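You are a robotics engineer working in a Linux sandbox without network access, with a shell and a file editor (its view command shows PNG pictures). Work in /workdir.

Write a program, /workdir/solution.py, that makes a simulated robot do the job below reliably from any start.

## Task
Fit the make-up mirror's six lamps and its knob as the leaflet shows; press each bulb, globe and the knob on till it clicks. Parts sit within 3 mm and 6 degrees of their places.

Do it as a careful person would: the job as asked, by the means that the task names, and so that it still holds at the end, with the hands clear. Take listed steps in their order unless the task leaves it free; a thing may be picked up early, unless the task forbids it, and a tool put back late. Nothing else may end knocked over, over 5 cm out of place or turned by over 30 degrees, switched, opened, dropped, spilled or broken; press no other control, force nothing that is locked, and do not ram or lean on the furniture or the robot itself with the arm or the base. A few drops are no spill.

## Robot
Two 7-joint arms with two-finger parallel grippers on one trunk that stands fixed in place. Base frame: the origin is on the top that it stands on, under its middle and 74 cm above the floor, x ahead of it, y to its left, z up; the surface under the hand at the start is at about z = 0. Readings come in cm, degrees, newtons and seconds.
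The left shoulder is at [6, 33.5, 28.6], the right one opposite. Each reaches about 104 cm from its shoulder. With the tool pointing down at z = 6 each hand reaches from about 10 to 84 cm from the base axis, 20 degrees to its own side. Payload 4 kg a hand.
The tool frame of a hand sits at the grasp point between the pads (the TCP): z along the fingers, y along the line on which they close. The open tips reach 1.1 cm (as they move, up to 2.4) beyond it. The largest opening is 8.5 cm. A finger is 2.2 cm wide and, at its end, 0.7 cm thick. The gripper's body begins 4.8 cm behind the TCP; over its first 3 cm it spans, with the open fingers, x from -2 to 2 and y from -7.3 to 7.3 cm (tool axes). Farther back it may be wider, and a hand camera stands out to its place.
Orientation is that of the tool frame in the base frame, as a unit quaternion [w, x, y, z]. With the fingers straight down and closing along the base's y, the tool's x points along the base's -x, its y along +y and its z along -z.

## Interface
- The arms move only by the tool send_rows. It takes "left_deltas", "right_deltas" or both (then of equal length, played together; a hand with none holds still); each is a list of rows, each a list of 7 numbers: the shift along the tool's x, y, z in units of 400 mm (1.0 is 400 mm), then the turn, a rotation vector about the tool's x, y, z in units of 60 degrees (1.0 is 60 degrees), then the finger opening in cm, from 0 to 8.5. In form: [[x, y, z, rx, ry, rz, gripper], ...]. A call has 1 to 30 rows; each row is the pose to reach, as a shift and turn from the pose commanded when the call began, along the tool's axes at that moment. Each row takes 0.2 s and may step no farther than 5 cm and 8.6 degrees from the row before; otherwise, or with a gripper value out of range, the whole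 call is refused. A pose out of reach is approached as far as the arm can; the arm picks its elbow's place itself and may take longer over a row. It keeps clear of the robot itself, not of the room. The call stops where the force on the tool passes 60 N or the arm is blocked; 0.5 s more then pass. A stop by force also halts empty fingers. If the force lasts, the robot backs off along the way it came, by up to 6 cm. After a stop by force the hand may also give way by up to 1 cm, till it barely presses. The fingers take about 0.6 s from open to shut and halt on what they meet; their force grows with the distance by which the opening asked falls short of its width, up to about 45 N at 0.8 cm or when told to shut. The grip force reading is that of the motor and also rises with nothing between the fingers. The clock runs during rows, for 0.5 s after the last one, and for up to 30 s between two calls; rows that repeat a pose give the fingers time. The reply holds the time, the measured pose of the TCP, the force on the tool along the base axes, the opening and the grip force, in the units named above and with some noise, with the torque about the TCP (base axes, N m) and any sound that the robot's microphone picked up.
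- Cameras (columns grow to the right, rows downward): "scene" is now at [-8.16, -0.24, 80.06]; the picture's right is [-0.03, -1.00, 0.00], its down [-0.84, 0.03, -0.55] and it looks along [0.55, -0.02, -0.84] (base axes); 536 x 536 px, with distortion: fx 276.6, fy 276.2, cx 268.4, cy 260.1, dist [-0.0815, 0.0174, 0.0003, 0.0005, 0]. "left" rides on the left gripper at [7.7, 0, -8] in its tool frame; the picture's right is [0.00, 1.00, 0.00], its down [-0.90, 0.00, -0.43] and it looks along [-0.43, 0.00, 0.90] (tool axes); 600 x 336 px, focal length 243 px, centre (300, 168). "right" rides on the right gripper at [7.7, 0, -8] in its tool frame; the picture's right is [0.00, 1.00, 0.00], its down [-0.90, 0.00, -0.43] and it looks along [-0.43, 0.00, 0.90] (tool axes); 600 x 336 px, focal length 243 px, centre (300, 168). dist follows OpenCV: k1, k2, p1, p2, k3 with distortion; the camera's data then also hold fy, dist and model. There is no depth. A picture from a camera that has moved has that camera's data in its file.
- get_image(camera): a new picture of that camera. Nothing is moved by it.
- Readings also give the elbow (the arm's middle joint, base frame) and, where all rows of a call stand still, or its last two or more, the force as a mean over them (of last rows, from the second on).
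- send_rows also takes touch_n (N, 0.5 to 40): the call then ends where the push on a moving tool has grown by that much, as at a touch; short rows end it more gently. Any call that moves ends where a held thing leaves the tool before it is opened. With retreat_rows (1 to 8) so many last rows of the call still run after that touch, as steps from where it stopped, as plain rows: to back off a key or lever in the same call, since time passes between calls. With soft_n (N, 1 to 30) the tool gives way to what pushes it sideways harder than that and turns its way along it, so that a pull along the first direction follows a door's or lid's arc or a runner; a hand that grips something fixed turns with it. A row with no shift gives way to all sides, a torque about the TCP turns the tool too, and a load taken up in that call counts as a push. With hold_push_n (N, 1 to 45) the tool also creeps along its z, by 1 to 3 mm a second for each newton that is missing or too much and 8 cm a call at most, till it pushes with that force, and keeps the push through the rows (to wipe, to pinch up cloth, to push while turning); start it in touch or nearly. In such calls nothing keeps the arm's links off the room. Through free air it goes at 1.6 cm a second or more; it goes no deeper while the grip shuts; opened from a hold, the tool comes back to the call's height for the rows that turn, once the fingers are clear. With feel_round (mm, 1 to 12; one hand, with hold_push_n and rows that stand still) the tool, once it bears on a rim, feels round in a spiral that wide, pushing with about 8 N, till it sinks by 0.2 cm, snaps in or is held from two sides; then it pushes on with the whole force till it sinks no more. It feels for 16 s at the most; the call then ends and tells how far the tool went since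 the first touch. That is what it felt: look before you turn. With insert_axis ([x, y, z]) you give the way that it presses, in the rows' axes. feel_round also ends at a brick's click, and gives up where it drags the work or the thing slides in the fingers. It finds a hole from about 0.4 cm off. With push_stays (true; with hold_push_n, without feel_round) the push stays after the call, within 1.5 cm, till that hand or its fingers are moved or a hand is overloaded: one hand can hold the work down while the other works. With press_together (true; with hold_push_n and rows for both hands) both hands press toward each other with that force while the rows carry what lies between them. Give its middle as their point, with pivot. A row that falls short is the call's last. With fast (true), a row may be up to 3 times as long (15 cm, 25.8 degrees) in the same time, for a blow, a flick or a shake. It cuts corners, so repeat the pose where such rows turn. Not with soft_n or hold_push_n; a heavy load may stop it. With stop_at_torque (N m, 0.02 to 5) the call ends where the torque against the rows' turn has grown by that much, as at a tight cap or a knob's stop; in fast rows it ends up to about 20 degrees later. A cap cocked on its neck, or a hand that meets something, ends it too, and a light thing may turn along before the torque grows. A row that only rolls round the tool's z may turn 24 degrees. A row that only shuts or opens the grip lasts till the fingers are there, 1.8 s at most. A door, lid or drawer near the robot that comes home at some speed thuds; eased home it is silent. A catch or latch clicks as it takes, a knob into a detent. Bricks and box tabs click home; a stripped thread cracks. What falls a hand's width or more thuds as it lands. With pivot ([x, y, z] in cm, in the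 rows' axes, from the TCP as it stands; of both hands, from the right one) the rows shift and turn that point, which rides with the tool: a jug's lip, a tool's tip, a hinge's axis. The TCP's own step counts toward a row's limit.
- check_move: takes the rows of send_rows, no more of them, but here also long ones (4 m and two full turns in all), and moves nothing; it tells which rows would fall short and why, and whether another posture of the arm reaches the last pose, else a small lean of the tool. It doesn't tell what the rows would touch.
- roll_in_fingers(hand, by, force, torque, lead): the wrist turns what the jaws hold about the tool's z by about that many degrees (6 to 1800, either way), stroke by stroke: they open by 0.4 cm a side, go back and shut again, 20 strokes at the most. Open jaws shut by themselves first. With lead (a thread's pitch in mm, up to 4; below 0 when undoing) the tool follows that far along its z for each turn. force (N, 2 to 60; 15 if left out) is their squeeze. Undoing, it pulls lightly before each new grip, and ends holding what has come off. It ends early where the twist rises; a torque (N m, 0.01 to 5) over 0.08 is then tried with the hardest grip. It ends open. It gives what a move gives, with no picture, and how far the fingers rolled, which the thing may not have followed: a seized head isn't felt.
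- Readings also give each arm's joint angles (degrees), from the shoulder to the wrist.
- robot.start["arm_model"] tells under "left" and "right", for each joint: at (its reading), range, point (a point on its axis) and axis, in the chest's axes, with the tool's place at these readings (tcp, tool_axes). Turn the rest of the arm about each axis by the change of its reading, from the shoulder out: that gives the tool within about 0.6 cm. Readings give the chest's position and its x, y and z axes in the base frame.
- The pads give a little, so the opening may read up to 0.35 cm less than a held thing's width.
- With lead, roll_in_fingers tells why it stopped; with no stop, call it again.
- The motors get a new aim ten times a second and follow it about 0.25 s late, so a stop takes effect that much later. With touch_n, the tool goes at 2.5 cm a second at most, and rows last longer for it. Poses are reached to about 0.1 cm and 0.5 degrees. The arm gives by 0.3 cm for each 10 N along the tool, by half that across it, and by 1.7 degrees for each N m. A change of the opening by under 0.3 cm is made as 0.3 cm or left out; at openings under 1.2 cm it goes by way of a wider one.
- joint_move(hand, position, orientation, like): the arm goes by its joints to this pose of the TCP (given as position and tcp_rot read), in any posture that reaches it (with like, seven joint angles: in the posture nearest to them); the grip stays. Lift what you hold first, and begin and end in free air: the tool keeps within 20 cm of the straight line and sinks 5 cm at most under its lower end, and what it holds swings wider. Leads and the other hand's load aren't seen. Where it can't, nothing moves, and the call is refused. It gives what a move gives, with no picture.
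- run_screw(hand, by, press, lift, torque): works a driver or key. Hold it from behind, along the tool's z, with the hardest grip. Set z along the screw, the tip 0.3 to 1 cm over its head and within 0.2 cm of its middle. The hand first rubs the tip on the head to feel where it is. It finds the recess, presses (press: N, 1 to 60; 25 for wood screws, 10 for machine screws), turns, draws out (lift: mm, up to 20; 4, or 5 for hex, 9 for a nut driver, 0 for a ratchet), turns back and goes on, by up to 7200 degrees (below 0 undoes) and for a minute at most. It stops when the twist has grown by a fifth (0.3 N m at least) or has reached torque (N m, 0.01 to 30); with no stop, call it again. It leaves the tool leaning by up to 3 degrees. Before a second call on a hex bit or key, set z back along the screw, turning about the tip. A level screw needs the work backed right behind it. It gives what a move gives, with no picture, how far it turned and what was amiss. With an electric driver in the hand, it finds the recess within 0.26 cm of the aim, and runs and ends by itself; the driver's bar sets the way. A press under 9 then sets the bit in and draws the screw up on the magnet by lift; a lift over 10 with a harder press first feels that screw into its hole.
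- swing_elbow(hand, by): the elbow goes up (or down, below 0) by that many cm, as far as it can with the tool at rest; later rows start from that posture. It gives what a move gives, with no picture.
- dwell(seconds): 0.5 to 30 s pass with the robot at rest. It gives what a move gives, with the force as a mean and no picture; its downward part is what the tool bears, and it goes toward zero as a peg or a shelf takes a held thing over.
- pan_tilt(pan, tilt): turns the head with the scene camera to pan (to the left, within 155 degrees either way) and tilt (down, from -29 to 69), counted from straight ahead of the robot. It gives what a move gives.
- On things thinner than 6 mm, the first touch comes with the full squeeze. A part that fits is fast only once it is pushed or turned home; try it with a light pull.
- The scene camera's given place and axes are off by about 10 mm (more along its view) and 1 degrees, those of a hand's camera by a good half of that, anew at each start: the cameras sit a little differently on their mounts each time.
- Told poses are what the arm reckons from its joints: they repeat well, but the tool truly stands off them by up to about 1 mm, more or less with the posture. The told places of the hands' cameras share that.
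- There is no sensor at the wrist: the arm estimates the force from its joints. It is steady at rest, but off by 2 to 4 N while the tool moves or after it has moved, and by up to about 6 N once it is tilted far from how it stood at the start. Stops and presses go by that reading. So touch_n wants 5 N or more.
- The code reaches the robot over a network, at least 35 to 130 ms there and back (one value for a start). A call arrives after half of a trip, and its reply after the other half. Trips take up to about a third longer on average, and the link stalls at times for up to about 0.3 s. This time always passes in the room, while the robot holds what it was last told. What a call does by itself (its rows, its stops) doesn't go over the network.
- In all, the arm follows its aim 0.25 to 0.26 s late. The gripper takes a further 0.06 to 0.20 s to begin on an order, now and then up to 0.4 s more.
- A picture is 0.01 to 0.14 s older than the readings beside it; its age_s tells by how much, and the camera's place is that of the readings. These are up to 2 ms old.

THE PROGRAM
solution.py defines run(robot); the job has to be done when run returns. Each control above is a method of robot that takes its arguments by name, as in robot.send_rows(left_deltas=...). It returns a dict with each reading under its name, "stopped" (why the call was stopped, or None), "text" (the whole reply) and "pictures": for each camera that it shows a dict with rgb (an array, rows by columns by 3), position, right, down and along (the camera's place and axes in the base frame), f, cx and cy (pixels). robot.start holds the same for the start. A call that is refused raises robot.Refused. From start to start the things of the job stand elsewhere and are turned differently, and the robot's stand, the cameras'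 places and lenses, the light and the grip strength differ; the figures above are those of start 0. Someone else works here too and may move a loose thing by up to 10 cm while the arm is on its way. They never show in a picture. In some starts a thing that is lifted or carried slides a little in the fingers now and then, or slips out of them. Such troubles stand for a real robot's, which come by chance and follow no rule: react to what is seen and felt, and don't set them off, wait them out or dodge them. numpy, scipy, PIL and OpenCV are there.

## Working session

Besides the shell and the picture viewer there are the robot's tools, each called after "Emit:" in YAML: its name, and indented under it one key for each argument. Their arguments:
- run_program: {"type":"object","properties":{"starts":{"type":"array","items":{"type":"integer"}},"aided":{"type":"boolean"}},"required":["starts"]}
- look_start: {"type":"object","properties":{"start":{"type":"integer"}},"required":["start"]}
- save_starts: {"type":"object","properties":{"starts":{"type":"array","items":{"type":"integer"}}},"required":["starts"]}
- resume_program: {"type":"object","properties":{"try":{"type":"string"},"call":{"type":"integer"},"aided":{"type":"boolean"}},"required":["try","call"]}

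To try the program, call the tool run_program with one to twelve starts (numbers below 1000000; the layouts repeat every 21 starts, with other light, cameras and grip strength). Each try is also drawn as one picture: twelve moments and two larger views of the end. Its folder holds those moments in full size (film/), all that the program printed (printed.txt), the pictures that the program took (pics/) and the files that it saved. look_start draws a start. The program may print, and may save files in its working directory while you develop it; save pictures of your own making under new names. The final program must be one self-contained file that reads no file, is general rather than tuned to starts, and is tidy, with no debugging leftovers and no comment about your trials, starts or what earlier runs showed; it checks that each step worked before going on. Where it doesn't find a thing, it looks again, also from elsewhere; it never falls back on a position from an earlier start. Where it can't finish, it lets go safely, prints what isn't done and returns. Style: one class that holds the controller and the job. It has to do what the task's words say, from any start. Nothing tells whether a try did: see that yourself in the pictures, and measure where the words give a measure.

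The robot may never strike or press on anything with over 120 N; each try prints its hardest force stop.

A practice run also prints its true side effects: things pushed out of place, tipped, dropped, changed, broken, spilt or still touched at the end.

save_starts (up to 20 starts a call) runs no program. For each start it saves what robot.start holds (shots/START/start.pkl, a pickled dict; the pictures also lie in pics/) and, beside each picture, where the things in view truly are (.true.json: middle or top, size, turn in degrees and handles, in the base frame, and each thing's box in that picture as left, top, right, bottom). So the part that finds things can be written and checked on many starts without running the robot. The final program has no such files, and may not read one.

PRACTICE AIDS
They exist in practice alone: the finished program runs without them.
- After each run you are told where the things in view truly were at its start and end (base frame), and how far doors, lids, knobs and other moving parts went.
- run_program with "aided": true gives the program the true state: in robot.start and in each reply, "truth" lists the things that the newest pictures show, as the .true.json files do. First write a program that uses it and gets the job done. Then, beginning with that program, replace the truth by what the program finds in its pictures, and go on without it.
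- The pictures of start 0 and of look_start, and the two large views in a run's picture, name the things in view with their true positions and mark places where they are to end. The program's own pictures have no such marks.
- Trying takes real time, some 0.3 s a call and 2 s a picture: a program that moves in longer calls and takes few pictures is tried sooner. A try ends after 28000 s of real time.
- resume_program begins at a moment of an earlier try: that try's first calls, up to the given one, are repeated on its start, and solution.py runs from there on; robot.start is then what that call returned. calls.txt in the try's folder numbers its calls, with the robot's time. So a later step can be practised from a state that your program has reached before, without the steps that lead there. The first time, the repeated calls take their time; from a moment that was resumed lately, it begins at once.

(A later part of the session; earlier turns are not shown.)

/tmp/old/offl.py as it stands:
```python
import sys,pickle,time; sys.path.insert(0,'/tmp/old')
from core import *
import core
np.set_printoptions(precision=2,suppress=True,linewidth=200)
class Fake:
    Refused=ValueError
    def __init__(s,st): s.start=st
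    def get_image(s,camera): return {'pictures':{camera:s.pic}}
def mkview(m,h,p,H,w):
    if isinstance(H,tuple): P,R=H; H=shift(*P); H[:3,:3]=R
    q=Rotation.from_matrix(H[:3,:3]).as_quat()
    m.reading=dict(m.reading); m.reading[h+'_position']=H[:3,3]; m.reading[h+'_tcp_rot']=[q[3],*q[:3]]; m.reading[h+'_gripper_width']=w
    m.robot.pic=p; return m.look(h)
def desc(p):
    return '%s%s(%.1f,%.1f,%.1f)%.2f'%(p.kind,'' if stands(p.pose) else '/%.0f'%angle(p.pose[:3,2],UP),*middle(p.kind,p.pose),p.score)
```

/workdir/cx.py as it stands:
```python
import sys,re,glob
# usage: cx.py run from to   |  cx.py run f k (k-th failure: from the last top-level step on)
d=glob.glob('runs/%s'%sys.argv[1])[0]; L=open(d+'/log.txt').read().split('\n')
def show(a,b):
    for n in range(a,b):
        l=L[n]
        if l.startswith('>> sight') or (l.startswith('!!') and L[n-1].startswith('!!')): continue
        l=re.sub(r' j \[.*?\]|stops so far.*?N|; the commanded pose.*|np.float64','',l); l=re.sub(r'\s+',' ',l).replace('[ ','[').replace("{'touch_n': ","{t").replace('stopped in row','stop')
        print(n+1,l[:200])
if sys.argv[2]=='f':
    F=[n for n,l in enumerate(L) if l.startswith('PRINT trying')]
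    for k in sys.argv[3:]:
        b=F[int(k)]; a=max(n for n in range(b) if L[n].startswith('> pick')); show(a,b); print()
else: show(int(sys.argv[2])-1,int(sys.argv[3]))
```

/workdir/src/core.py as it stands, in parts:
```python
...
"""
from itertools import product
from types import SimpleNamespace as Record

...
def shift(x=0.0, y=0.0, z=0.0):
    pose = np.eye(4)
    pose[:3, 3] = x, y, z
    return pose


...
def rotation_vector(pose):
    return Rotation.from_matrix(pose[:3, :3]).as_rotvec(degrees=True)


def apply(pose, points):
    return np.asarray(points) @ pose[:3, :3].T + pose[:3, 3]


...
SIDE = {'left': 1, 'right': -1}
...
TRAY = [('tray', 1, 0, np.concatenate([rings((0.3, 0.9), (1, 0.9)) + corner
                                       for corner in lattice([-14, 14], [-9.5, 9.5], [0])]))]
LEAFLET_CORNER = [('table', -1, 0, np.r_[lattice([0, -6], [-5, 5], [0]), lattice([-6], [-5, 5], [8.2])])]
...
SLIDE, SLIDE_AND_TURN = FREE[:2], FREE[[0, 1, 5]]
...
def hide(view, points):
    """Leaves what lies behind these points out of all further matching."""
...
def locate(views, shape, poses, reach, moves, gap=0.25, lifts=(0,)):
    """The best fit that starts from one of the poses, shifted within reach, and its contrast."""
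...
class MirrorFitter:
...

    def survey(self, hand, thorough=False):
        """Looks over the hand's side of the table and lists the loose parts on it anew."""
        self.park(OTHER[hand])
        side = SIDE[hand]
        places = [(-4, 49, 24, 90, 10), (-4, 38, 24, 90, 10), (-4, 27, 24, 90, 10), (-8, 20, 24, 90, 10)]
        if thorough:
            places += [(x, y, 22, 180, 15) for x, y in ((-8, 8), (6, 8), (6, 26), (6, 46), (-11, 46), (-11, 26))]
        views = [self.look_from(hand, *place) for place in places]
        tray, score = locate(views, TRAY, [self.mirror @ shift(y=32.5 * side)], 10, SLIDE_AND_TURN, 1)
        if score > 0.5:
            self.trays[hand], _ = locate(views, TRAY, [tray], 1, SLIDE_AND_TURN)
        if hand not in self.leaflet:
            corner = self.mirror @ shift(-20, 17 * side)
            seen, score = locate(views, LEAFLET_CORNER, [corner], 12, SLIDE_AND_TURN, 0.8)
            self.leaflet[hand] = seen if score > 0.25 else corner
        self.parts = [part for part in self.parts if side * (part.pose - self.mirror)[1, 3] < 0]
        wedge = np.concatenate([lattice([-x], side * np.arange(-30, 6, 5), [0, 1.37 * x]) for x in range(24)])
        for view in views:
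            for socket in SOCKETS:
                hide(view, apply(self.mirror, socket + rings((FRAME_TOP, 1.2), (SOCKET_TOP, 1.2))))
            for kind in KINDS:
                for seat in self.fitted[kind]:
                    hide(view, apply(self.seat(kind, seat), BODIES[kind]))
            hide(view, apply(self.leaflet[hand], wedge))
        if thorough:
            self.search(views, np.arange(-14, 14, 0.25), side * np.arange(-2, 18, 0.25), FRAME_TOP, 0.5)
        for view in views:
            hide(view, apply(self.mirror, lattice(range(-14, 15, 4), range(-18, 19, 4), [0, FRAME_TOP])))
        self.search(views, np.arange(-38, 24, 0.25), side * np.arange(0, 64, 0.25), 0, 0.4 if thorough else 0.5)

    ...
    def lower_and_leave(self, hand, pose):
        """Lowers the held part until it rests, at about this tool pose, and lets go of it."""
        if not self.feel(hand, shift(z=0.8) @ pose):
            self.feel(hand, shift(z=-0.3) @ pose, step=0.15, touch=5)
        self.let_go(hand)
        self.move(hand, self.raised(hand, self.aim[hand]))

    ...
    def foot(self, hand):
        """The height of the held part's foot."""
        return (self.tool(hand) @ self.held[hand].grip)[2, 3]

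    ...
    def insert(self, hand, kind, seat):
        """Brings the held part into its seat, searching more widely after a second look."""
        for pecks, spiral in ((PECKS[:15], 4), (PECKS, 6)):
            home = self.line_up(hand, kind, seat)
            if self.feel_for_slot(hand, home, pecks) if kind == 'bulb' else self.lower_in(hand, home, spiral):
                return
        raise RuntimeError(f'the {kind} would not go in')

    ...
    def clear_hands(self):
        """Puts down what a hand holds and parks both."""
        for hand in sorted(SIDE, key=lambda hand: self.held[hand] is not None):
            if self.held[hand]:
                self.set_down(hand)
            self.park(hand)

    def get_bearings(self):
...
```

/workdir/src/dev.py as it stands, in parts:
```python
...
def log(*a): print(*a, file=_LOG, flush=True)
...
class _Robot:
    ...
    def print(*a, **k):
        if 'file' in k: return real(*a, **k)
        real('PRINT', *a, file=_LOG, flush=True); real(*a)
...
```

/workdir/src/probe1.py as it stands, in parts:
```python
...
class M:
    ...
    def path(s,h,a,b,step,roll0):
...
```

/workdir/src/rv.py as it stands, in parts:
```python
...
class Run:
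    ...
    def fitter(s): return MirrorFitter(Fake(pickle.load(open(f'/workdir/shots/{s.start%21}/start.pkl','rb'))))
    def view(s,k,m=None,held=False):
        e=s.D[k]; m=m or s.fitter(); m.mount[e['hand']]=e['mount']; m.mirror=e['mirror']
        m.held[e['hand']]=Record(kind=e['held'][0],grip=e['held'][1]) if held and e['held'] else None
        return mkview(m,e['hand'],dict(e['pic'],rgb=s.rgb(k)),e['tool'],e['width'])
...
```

```bash
cd /workdir && cp src/core.py src/core_v9.py && cat > /tmp/p4.py <<'E'
import sys,glob
for run in sys.argv[1:]:
  for d in sorted(glob.glob('runs/%s_start*'%run)):
    L=open(d+'/log.txt').read().split('\n'); P=None; out=[]
    for l in L:
        if l.startswith('>> insert') and 'bulb' in l: P=[]
        if P is not None and l.startswith('>>> peck'): P.append(l[l.rindex('['):].replace('  ',' ').replace('  ',' '))
        if P is not None and (l.startswith('>> touch_top') or l.startswith('!! insert')):
            out.append('1' if len(P)==1 else '%d%s%s'%(len(P),P[-1] if P else '','FAIL' if '!!' in l else '')); P=None
    print(d[-3:],*out)
E
python3 /tmp/p4.py 031; for s in 139 137; do n=$(grep -n "globe is no longer" runs/031_start$s/log.txt | head -1 | cut -d: -f1); python3 cx.py 031_start$s $((n-14)) $((n+1)); grep -A3 "survey" runs/031_start$s/log.txt | grep -c x; awk -v n=$n 'NR>n && /parts/' runs/031_start$s/log.txt | head -2 | cut -c1-400; done
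```

```text
137 1 1 1 1 1 1
139 5[ 0. -0.2 0. ] 1 1 1 4[0. 0. 0.] 1
141 1 1 1 3[ 0. 0. -18.] 1 5[ 0. -0.2 0. ]
144 1 1 1 1 1 1
147 2[ 0. 0. 18.] 1 2[ 0. 0. 18.] 1 2[ 0. 0. 18.] 1
148 1 1 1 1 1 1
149 1 1 1 1 1 1
150 1 1 1 1 1 1
977  #571 883.9 l [38.09 17.76 14.09] n1 err [0. 0.01 0. ] [0.1 0. -0. ] F [-1 0 -1] w 0.0 
978  #572 884.7 l [38.11 17.75 14.08] n1 err [0.02 -0. -0.01] [0. 0.1 0. ] F [-1 0 -1] w 0.0 
979 > pick left globe(37.5,50.8,2.7)0.86 grasp([37.55 50.84 4.19] open 6.2 tilt 0 cost 0.2)
980  #573 888.2 l [37.58 50.92 12.81] n11 err [0.03 0.08 -0.05] [-0.2 0.2 0. ] F [-1 0 -1] w 6.27 
982  [0. 1. 0. 0. 0. 0.]]
983  #574 pic 95 left
984  = moved [0.01 0.05] turned 0.0 
985  #575 889.8 l [37.58 50.83 12.83] n4 err [0.02 -0.06 -0.03] [0.1 -0.1 0. ] F [-1 0 -2] w 6.27 
986 >> reach_down left globe(37.6,50.9,2.7)0.86 grasp([37.56 50.89 4.19] open 6.2 tilt 0 cost 0.2)
987  #576 892.4 l [37.6 50.86 8.28] n10 err [0.04 -0.03 -0. ] [0.1 -0.1 0. ] F [-1 1 -1] w 6.27 {t7} 
988 >>> sight left globe(37.6,50.9,2.7)0.86
989  #577 pic 96 left
990  = NOT SEEN
991 !! reach_down RuntimeError('the globe is no longer under the hand')
0
   parts 2 globe(37.6,50.9,2.7)0.86 knob(58.0,50.7,0.9)0.83 
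   parts 2 globe(32.4,55.0,2.7)0.85 knob(57.9,50.7,0.9)0.82 
899  #526 826.5 l [46.89 17.71 14.15] n1 err [-0.01 0.01 0.04] [-0.1 -0.1 -0.1] F [0 0 1] w 0.0 
900  #527 827.3 l [46.88 17.71 14.12] n1 err [-0.02 0.01 -0. ] [0. 0. -0.1] F [0 0 1] w 0.0 
901 > pick left globe(55.0,45.1,3.2)0.98 grasp([55. 45.08 4.69] open 6.2 tilt 0 cost 0.0)
902  #528 830.7 l [54.87 45.12 12.74] n10 err [-0.13 0.04 -0.12] [-0.1 0.2 0. ] F [-1 -1 1] w 6.21 
904  [0. 1. 0. 0. 0. 0.]]
905  #529 pic 95 left
906  = moved [-0.05 -0.09] turned 0.0 
907  #530 832.1 l [54.88 45. 12.76] n3 err [-0.07 0.01 -0.1 ] [-0.1 0.1 0. ] F [-1 0 0] w 6.21 
908 >> reach_down left globe(55.0,45.0,3.2)0.98 grasp([54.95 44.99 4.69] open 6.2 tilt 0 cost 0.0)
909  #531 834.4 l [54.89 44.97 8.75] n9 err [-0.06 -0.02 -0.03] [-0. 0.3 0. ] F [0 0 2] w 6.21 {t7} 
910 >>> sight left globe(55.0,45.0,3.2)0.98
911  #532 pic 96 left
912  = NOT SEEN
913 !! reach_down RuntimeError('the globe is no longer under the hand')
0
   parts 3 globe(55.0,45.0,3.2)0.98 globe(36.5,42.9,3.2)0.97 knob(38.6,51.0,0.9)0.84 
   parts 4 globe(57.3,39.7,3.2)0.96 globe(36.5,42.9,3.2)0.94 knob(38.6,51.0,0.9)0.81 globe/48(34.5,70.3,2.4)0.52 
```

```bash
cd /workdir && cat /tmp/t8.py; grep -h "trays" runs/0{24,27,28,29,31}_start*/log.txt | sort | uniq | shuf -n 25 --random-source=src/core_v8.py; cat src/offl.py
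```

```text
import sys; sys.path.insert(0,'/workdir/src')
from rv import *
for name in sys.argv[1:]:
    r=Run(name); m=r.fitter(); m.park=lambda h:None; out=[]
    for hand in ('right','left'):
        ks=[k for k,e in r.D.items() if e['hand']==hand and e['stack']==['survey']][:4]
        it=iter(ks); m.look_from=lambda h,*a:r.view(next(it),m); m.mirror=r.D[ks[0]]['mirror']; m.survey(hand)
        ks=[k for k,e in r.D.items() if e['hand']==hand and e['stack']==['calibrate']][:5]
        out.append(sum(len(find_slots(r.view(k,m))) for k in ks))
    print(name[-7:],len(m.parts),'slots',out,*['%s %.2f/%.2f'%(k[:2],min([p.score for p in m.loose(k)]+[9]),np.mean([p.score for p in m.loose(k)] or [0])) for k in KINDS],flush=True)
   trays [ 46.95 -33.49   0.  ] [46.91 31.57  0.  ] leaflet [ 25.66 -14.26   0.  ] [26.58 17.93  0.  ]
   trays [ 46.95 -38.52   0.  ] [47.09 26.44  0.  ] leaflet [ 26.32 -17.85   0.  ] [25.12 14.43  0.  ]
   trays [ 46.86 -33.52   0.  ] [47.05 31.51  0.  ] leaflet [ 25.56 -16.91   0.  ] [24.94 15.28  0.  ]
   trays [ 47.05 -28.56   0.  ] leaflet [ 26.71 -11.84   0.  ]
   trays [ 46.93 -28.98   0.  ] [46.97 36.52  0.  ] leaflet [ 27.23 -10.62   0.  ] [26.06 21.69  0.  ]
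   trays [ 46.97 -38.44   0.  ] [47.27 26.46  0.  ] leaflet [ 26.72 -18.6    0.  ] [25.8  13.34  0.  ]
   trays [ 46.92 -28.98   0.  ] [46.97 36.52  0.  ] leaflet [ 27.23 -10.62   0.  ] [26.06 21.69  0.  ]
   trays [ 46.92 -28.99   0.  ] [46.97 36.52  0.  ] leaflet [ 27.23 -10.62   0.  ] [26.06 21.69  0.  ]
   trays [ 48.15 -39.1    0.  ] leaflet [ 25.02 -20.93   0.  ]
   trays [ 47.97 -38.98   0.  ] [47.14 26.56  0.  ] leaflet [ 26.86 -22.87   0.  ] [25.25 13.03  0.  ]
   trays [ 46.29 -39.3    0.  ] [46.99 26.44  0.  ] leaflet [ 26.91 -19.93   0.  ] [25.72 12.22  0.  ]
   trays [ 46.29 -39.3    0.  ] [46.99 26.46  0.  ] leaflet [ 26.91 -19.93   0.  ] [25.72 12.22  0.  ]
   trays [ 47.   -28.98   0.  ] [46.93 36.49  0.  ] leaflet [ 27.23 -10.66   0.  ] [26.   21.63  0.  ]
   trays [ 46.92 -28.97   0.  ] [46.98 36.52  0.  ] leaflet [ 27.23 -10.62   0.  ] [26.06 21.69  0.  ]
   trays [ 46.91 -28.98   0.  ] [46.96 36.51  0.  ] leaflet [ 27.23 -10.62   0.  ] [26.06 21.69  0.  ]
   trays [ 46.83 -38.53   0.  ] [46.97 26.5   0.  ] leaflet [ 27.63 -18.92   0.  ] [26.16 13.23  0.  ]
   trays [ 46.64 -39.38  -0.  ] [47.08 26.59  0.  ] leaflet [ 25.07 -18.25  -0.  ] [27.47 14.06  0.  ]
   trays [ 46.91 -28.98   0.  ] [46.98 36.51  0.  ] leaflet [ 27.23 -10.62   0.  ] [26.06 21.69  0.  ]
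   trays [ 46.61 -39.39   0.  ] [47.03 26.49  0.  ] leaflet [ 25.11 -18.09   0.  ] [27.42 14.11  0.  ]
   trays [ 49.13 -29.07   0.  ] [46.71 36.48  0.  ] leaflet [ 25.71 -12.3    0.  ] [26.14 19.86  0.  ]
   trays [ 48.38 -29.13   0.  ] [47.03 36.54  0.  ] leaflet [ 25.21 -11.38   0.  ] [27.37 20.63  0.  ]
   trays [ 46.97 -38.46   0.  ] [46.9  26.53  0.  ] leaflet [ 26.66 -18.8   -0.  ] [25.36 13.61  0.  ]
   trays [ 46.65 -39.38  -0.  ] leaflet [ 25.07 -18.25  -0.  ]
   trays [ 46.76 -38.53   0.  ] [46.97 26.47  0.  ] leaflet [ 27.63 -18.92   0.  ] [26.16 13.23  0.  ]
   trays [ 46.92 -28.99   0.  ] [46.98 36.52  0.  ] leaflet [ 27.23 -10.62   0.  ] [26.06 21.69  0.  ]
import sys,pickle,time; sys.path.insert(0,'/workdir/src')
from core import *
import core
np.set_printoptions(precision=2,suppress=True,linewidth=200)
class Fake:
    Refused=ValueError
    def __init__(s,st): s.start=st
    def get_image(s,camera): return {'pictures':{camera:s.pic}}
def mkview(m,h,p,H,w):
    if isinstance(H,tuple): P,R=H; H=shift(*P); H[:3,:3]=R
    q=Rotation.from_matrix(H[:3,:3]).as_quat()
    m.reading=dict(m.reading); m.reading[h+'_position']=H[:3,3]; m.reading[h+'_tcp_rot']=[q[3],*q[:3]]; m.reading[h+'_gripper_width']=w
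    m.robot.pic=p; return m.look(h)
def desc(p):
    return '%s%s(%.1f,%.1f,%.1f)%.2f'%(p.kind,'' if stands(p.pose) else '/%.0f'%angle(p.pose[:3,2],UP),*middle(p.kind,p.pose),p.score)
```

```bash
cd /workdir && cat > /tmp/l1.py <<'E'
import sys; sys.path.insert(0,'/workdir/src')
from rv import *
for d in sorted(sum((glob.glob('runs/%s_start*'%r) for r in sys.argv[1:]),[])):
    r=Run(d); m=r.fitter(); out=[]
    for hand in ('right','left'):
        ks=[k for k,e in r.D.items() if e['hand']==hand and e['stack']==['survey']][:4]
        if not ks: continue
        views=[r.view(k,m) for k in ks]; side=SIDE[hand]
        _,s1=locate(views, TRAY, [m.mirror @ shift(y=32.5 * side)], 10, SLIDE_AND_TURN, 1)
        p,s2=locate(views, LEAFLET_CORNER, [m.mirror @ shift(-20, 17 * side)], 12, SLIDE_AND_TURN, 0.8)
        out.append('%s tray %.2f leaf %.2f %s %.0f'%(hand[0],s1,s2,(p-m.mirror)[:2,3].round(1),rotation_vector(p)[2]))
    print(d[-3:],*out,flush=True)
E
python3 /tmp/l1.py 024 027 028 029 031
```

```text
100 r tray 0.86 leaf 0.53 [-19.8 -14.6] 3 l tray 0.87 leaf 0.47 [-20.9  17.7] 1
101 r tray 0.85 leaf 0.54 [-20. -14.] 3 l tray 0.88 leaf 0.48 [-21.2  18.3] 1
102 r tray 0.89 leaf 0.53 [-19.5 -15.2] 0 l tray 0.86 leaf 0.48 [-19.2  17.2] -1
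103 r tray 0.85 leaf 0.52 [-20.5 -12.6] 3 l tray 0.88 leaf 0.47 [-21.5  19.4] 1
104 r tray 0.86 leaf 0.54 [-21.2 -13.4] -1 l tray 0.86 leaf 0.46 [-20.4  18.9] -2
105 r tray 0.87 leaf 0.51 [-19.3 -11.7] 4 l tray 0.93 leaf 0.49 [-21.3  20.6] 2
106 r tray 0.86 leaf 0.67 [-19.8  -7.7] 3 l tray 0.83 leaf 0.49 [-21.3  24.6] 2
107 r tray 0.86 leaf 0.53 [-19.3 -12.9] 2 l tray 0.86 leaf 0.47 [-20.8  19.2] 1
108 r tray 0.87 leaf 0.54 [-21.5 -14. ] -2 l tray 0.84 leaf 0.46 [-20.3  18.2] -3
109 r tray 0.87 leaf 0.53 [-21.1 -15.4] -1 l tray 0.87 leaf 0.47 [-19.8  16.7] -2
110 r tray 0.84 leaf 0.53 [-21.5 -15.9] 2 l tray 0.93 leaf 0.51 [-22.1  16.3] 0
111 r tray 0.87 leaf 0.55 [-22.  -15.2] -0 l tray 0.85 leaf 0.47 [-21.6  17.2] -1
100 r tray 0.86 leaf 0.53 [-19.8 -14.7] 3 l tray 0.88 leaf 0.48 [-21.   17.6] 1
112 r tray 0.89 leaf 0.53 [-21.1 -13.3] 2 l tray 0.87 leaf 0.47 [-21.7  19. ] 0
113 r tray 0.86 leaf 0.52 [-20.9 -11.8] 3 l tray 0.91 leaf 0.47 [-22.   20.3] 1
114 r tray 0.88 leaf 0.55 [-21.8 -14.9] 1 l tray 0.85 leaf 0.44 [-21.8  17.4] -1
115 r tray 0.88 leaf 0.51 [-19.8 -10.7] 1 l tray 0.80 leaf 0.48 [-20.3  21.5] 0
116 r tray 0.88 leaf 0.54 [-21.7 -15.5] -2 l tray 0.82 leaf 0.48 [-19.6  16.6] -4
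117 r tray 0.85 leaf 0.55 [-22.  -12.3] -3 l tray 0.87 leaf 0.48 [-19.6  20.1] -4
118 r tray 0.84 leaf 0.53 [-20.1 -15.8] 2 l tray 0.86 leaf 0.51 [-20.8  16.3] 0
119 r tray 0.86 leaf 0.60 [-20.5  -6.1] 2 l tray 0.77 leaf 0.42 [-21.   26.3] 0
120 r tray 0.88 leaf 0.51 [-21.3 -16.2] -0 l tray 0.84 leaf 0.52 [-20.6  16. ] -1
122 r tray 0.85 leaf 0.54 [-20.1 -13.9] 3 l tray 0.89 leaf 0.47 [-21.2  18.2] 1
202 r tray 0.87 leaf 0.53 [-20.3 -15.8] 1 l tray 0.90 leaf 0.49 [-20.8  16.4] 0
123 r tray 0.89 leaf 0.52 [-19.7 -15.3] 0 l tray 0.86 leaf 0.47 [-19.2  17.1] -1
124 r tray 0.85 leaf 0.52 [-20.3 -12.8] 3 l tray 0.89 leaf 0.48 [-21.6  19.6] 2
125 r tray 0.85 leaf 0.54 [-21.4 -13.3] -1 l tray 0.89 leaf 0.47 [-20.5  18.9] -2
126
127 r tray 0.87 leaf 0.63 [-19.6  -7.7] 3 l tray 0.85 leaf 0.47 [-21.4  24.6] 2
128 r tray 0.85 leaf 0.54 [-19.3 -13. ] 3 l tray 0.86 leaf 0.47 [-20.8  19.2] 1
129 r tray 0.86 leaf 0.56 [-21.7 -14.1] -2 l tray 0.84 leaf 0.46 [-20.1  18.4] -3
130 r tray 0.85 leaf 0.55 [-21.1 -15.5] -2 l tray 0.87 leaf 0.49 [-19.7  16.9] -3
131 r tray 0.85 leaf 0.53 [-21.5 -16. ] 2 l tray 0.95 leaf 0.49 [-22.   16.4] 1
132 r tray 0.86 leaf 0.55 [-22.1 -15.1] 0 l tray 0.84 leaf 0.48 [-21.6  17.1] -1
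133 r tray 0.87 leaf 0.54 [-21.2 -13.4] 1 l tray 0.90 leaf 0.47 [-21.8  19. ] 0
134 r tray 0.86 leaf 0.51 [-20.6 -11.8] 3 l tray 0.91 leaf 0.48 [-21.8  20.5] 1
126 r tray 0.86 leaf 0.51 [-19.3 -11.7] 4 l tray 0.93 leaf 0.49 [-21.4  20.5] 3
135 r tray 0.87 leaf 0.55 [-21.9 -14.9] 1 l tray 0.87 leaf 0.49 [-21.9  17.4] -1
136 r tray 0.88 leaf 0.51 [-19.8 -10.8] 1 l tray 0.80 leaf 0.49 [-20.3  21.5] 0
137 r tray 0.88 leaf 0.52 [-21.7 -15.4] -4 l tray 0.81 leaf 0.50 [-19.6  16.6] -4
138 r tray 0.86 leaf 0.56 [-21.9 -12.1] -3 l tray 0.86 leaf 0.48 [-19.6  20.1] -4
139 r tray 0.86 leaf 0.51 [-20.  -15.8] 1 l tray 0.89 leaf 0.48 [-20.8  16.3] 0
140 r tray 0.88 leaf 0.67 [-20.8  -6.1] 2 l tray 0.76 leaf 0.42 [-21.   26.2] 0
141 r tray 0.89 leaf 0.51 [-21.3 -16.2] -0 l tray 0.85 leaf 0.50 [-20.8  15.8] -1
143 r tray 0.84 leaf 0.52 [-20.2 -13.9] 3 l tray 0.90 leaf 0.47 [-21.3  18.3] 2
144 r tray 0.90 leaf 0.52 [-19.6 -15.1] -0 l tray 0.86 leaf 0.48 [-19.3  17.1] -1
145 r tray 0.86 leaf 0.53 [-20.3 -12.8] 3 l tray 0.87 leaf 0.47 [-21.6  19.6] 2
146 r tray 0.86 leaf 0.54 [-21.4 -13.4] -0 l tray 0.89 leaf 0.46 [-20.3  18.9] -2
137 r tray 0.89 leaf 0.53 [-21.7 -15.4] -4 l tray 0.82 leaf 0.50 [-19.6  16.5] -4
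139 r tray 0.86 leaf 0.51 [-20.  -15.8] 1 l tray 0.89 leaf 0.48 [-20.8  16.4] 0
141 r tray 0.88 leaf 0.50 [-21.3 -16.3] 0 l tray 0.85 leaf 0.50 [-20.9  15.8] -1
144 r tray 0.90 leaf 0.52 [-19.6 -15.2] 0 l tray 0.85 leaf 0.47 [-19.3  17.1] -1
147 r tray 0.85 leaf 0.51 [-19.2 -11.8] 4 l tray 0.92 leaf 0.47 [-21.3  20.5] 2
148 r tray 0.85 leaf 0.65 [-19.8  -7.7] 4 l tray 0.82 leaf 0.48 [-21.2  24.6] 2
149 r tray 0.85 leaf 0.53 [-19.3 -13.1] 3 l tray 0.85 leaf 0.48 [-20.8  19.2] 1
150 r tray 0.86 leaf 0.56 [-21.6 -13.9] -2 l tray 0.83 leaf 0.48 [-20.2  18.3] -3
```

```bash
cd /workdir && python3 - <<'E'
s=open('src/core.py').read()
old=s[s.index("        tray, score = locate(views, TRAY, [self.mirror @ shift(y=32.5"):s.index("        self.parts = [part for part in self.parts if side *")]
new='''        if not self.find_fixtures(hand, views) and not thorough:
            return self.survey(hand, thorough=True)
'''
s=s.replace(old,new)
s=s.replace('''            hide(view, apply(self.leaflet[hand], wedge))
''','''            if hand in self.leaflet:
                hide(view, apply(self.leaflet[hand], wedge))
''')
s=s.replace('''    def survey(self, hand, thorough=False):
''','''    def find_fixtures(self, hand, views):
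        """Looks for the tray and the leaflet's corner on the hand's side. Tells whether both are known."""
        side = SIDE[hand]
        tray, score = locate(views, TRAY, [self.mirror @ shift(y=32.5 * side)], 10, SLIDE_AND_TURN, 1)
        if score > 0.5:
            self.trays[hand], _ = locate(views, TRAY, [tray], 1, SLIDE_AND_TURN)
        if hand not in self.leaflet:
            near_corner = self.mirror @ shift(-20, 17 * side)
            corner, score = locate(views, LEAFLET_CORNER, [near_corner], 12, SLIDE_AND_TURN, 0.8)
            if score > 0.25:
                self.leaflet[hand] = corner
        return hand in self.trays and hand in self.leaflet

    def survey(self, hand, thorough=False):
''')
s=s.replace('''                if self.held[hand]:
                    self.lower_and_leave(hand, shift(z=-self.foot(hand)) @ self.aim[hand])
''','''                if self.held[hand]:
                    with suppress(RuntimeError, self.robot.Refused):
                        self.lower_and_leave(hand, shift(z=-self.foot(hand)) @ self.aim[hand])
''')
s=s.replace("from itertools import product\n","from contextlib import suppress\nfrom itertools import product\n")
open('src/core.py','w').write(s)
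E
diff src/core_v9.py src/core.py; awk 'length>120' src/core.py; python3 -m pyflakes src/core.py 2>&1 | head; grep -n -i -E "open\(|pickle|truth|debug|start [0-9]|earlier|trial|TODO" src/core.py; python3 /tmp/t8.py 031_start150 031_start148; cp src/core.py src/core_v10.py; cp src/core.py solution.py
```

```text
5a6
> from contextlib import suppress
651a653,665
>     def find_fixtures(self, hand, views):
>         """Looks for the tray and the leaflet's corner on the hand's side. Tells whether both are known."""
>         side = SIDE[hand]
>         tray, score = locate(views, TRAY, [self.mirror @ shift(y=32.5 * side)], 10, SLIDE_AND_TURN, 1)
>         if score > 0.5:
>             self.trays[hand], _ = locate(views, TRAY, [tray], 1, SLIDE_AND_TURN)
>         if hand not in self.leaflet:
>             near_corner = self.mirror @ shift(-20, 17 * side)
>             corner, score = locate(views, LEAFLET_CORNER, [near_corner], 12, SLIDE_AND_TURN, 0.8)
>             if score > 0.25:
>                 self.leaflet[hand] = corner
>         return hand in self.trays and hand in self.leaflet
> 
660,666c674,675
<         tray, score = locate(views, TRAY, [self.mirror @ shift(y=32.5 * side)], 10, SLIDE_AND_TURN, 1)
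<         if score > 0.5:
<             self.trays[hand], _ = locate(views, TRAY, [tray], 1, SLIDE_AND_TURN)
<         if hand not in self.leaflet:
<             corner = self.mirror @ shift(-20, 17 * side)
<             seen, score = locate(views, LEAFLET_CORNER, [corner], 12, SLIDE_AND_TURN, 0.8)
<             self.leaflet[hand] = seen if score > 0.25 else corner
---
>         if not self.find_fixtures(hand, views) and not thorough:
>             return self.survey(hand, thorough=True)
675c684,685
<             hide(view, apply(self.leaflet[hand], wedge))
---
>             if hand in self.leaflet:
>                 hide(view, apply(self.leaflet[hand], wedge))
1237c1247,1248
<                     self.lower_and_leave(hand, shift(z=-self.foot(hand)) @ self.aim[hand])
---
>                     with suppress(RuntimeError, self.robot.Refused):
>                         self.lower_and_leave(hand, shift(z=-self.foot(hand)) @ self.aim[hand])
python3.13: No module named pyflakes
tart150 19 slots [32, 51] co 0.88/0.96 bu 0.73/0.90 gl 0.91/0.93 kn 0.83/0.83
tart148 19 slots [20, 21] co 0.77/0.87 bu 0.70/0.87 gl 0.86/0.89 kn 0.76/0.76
```

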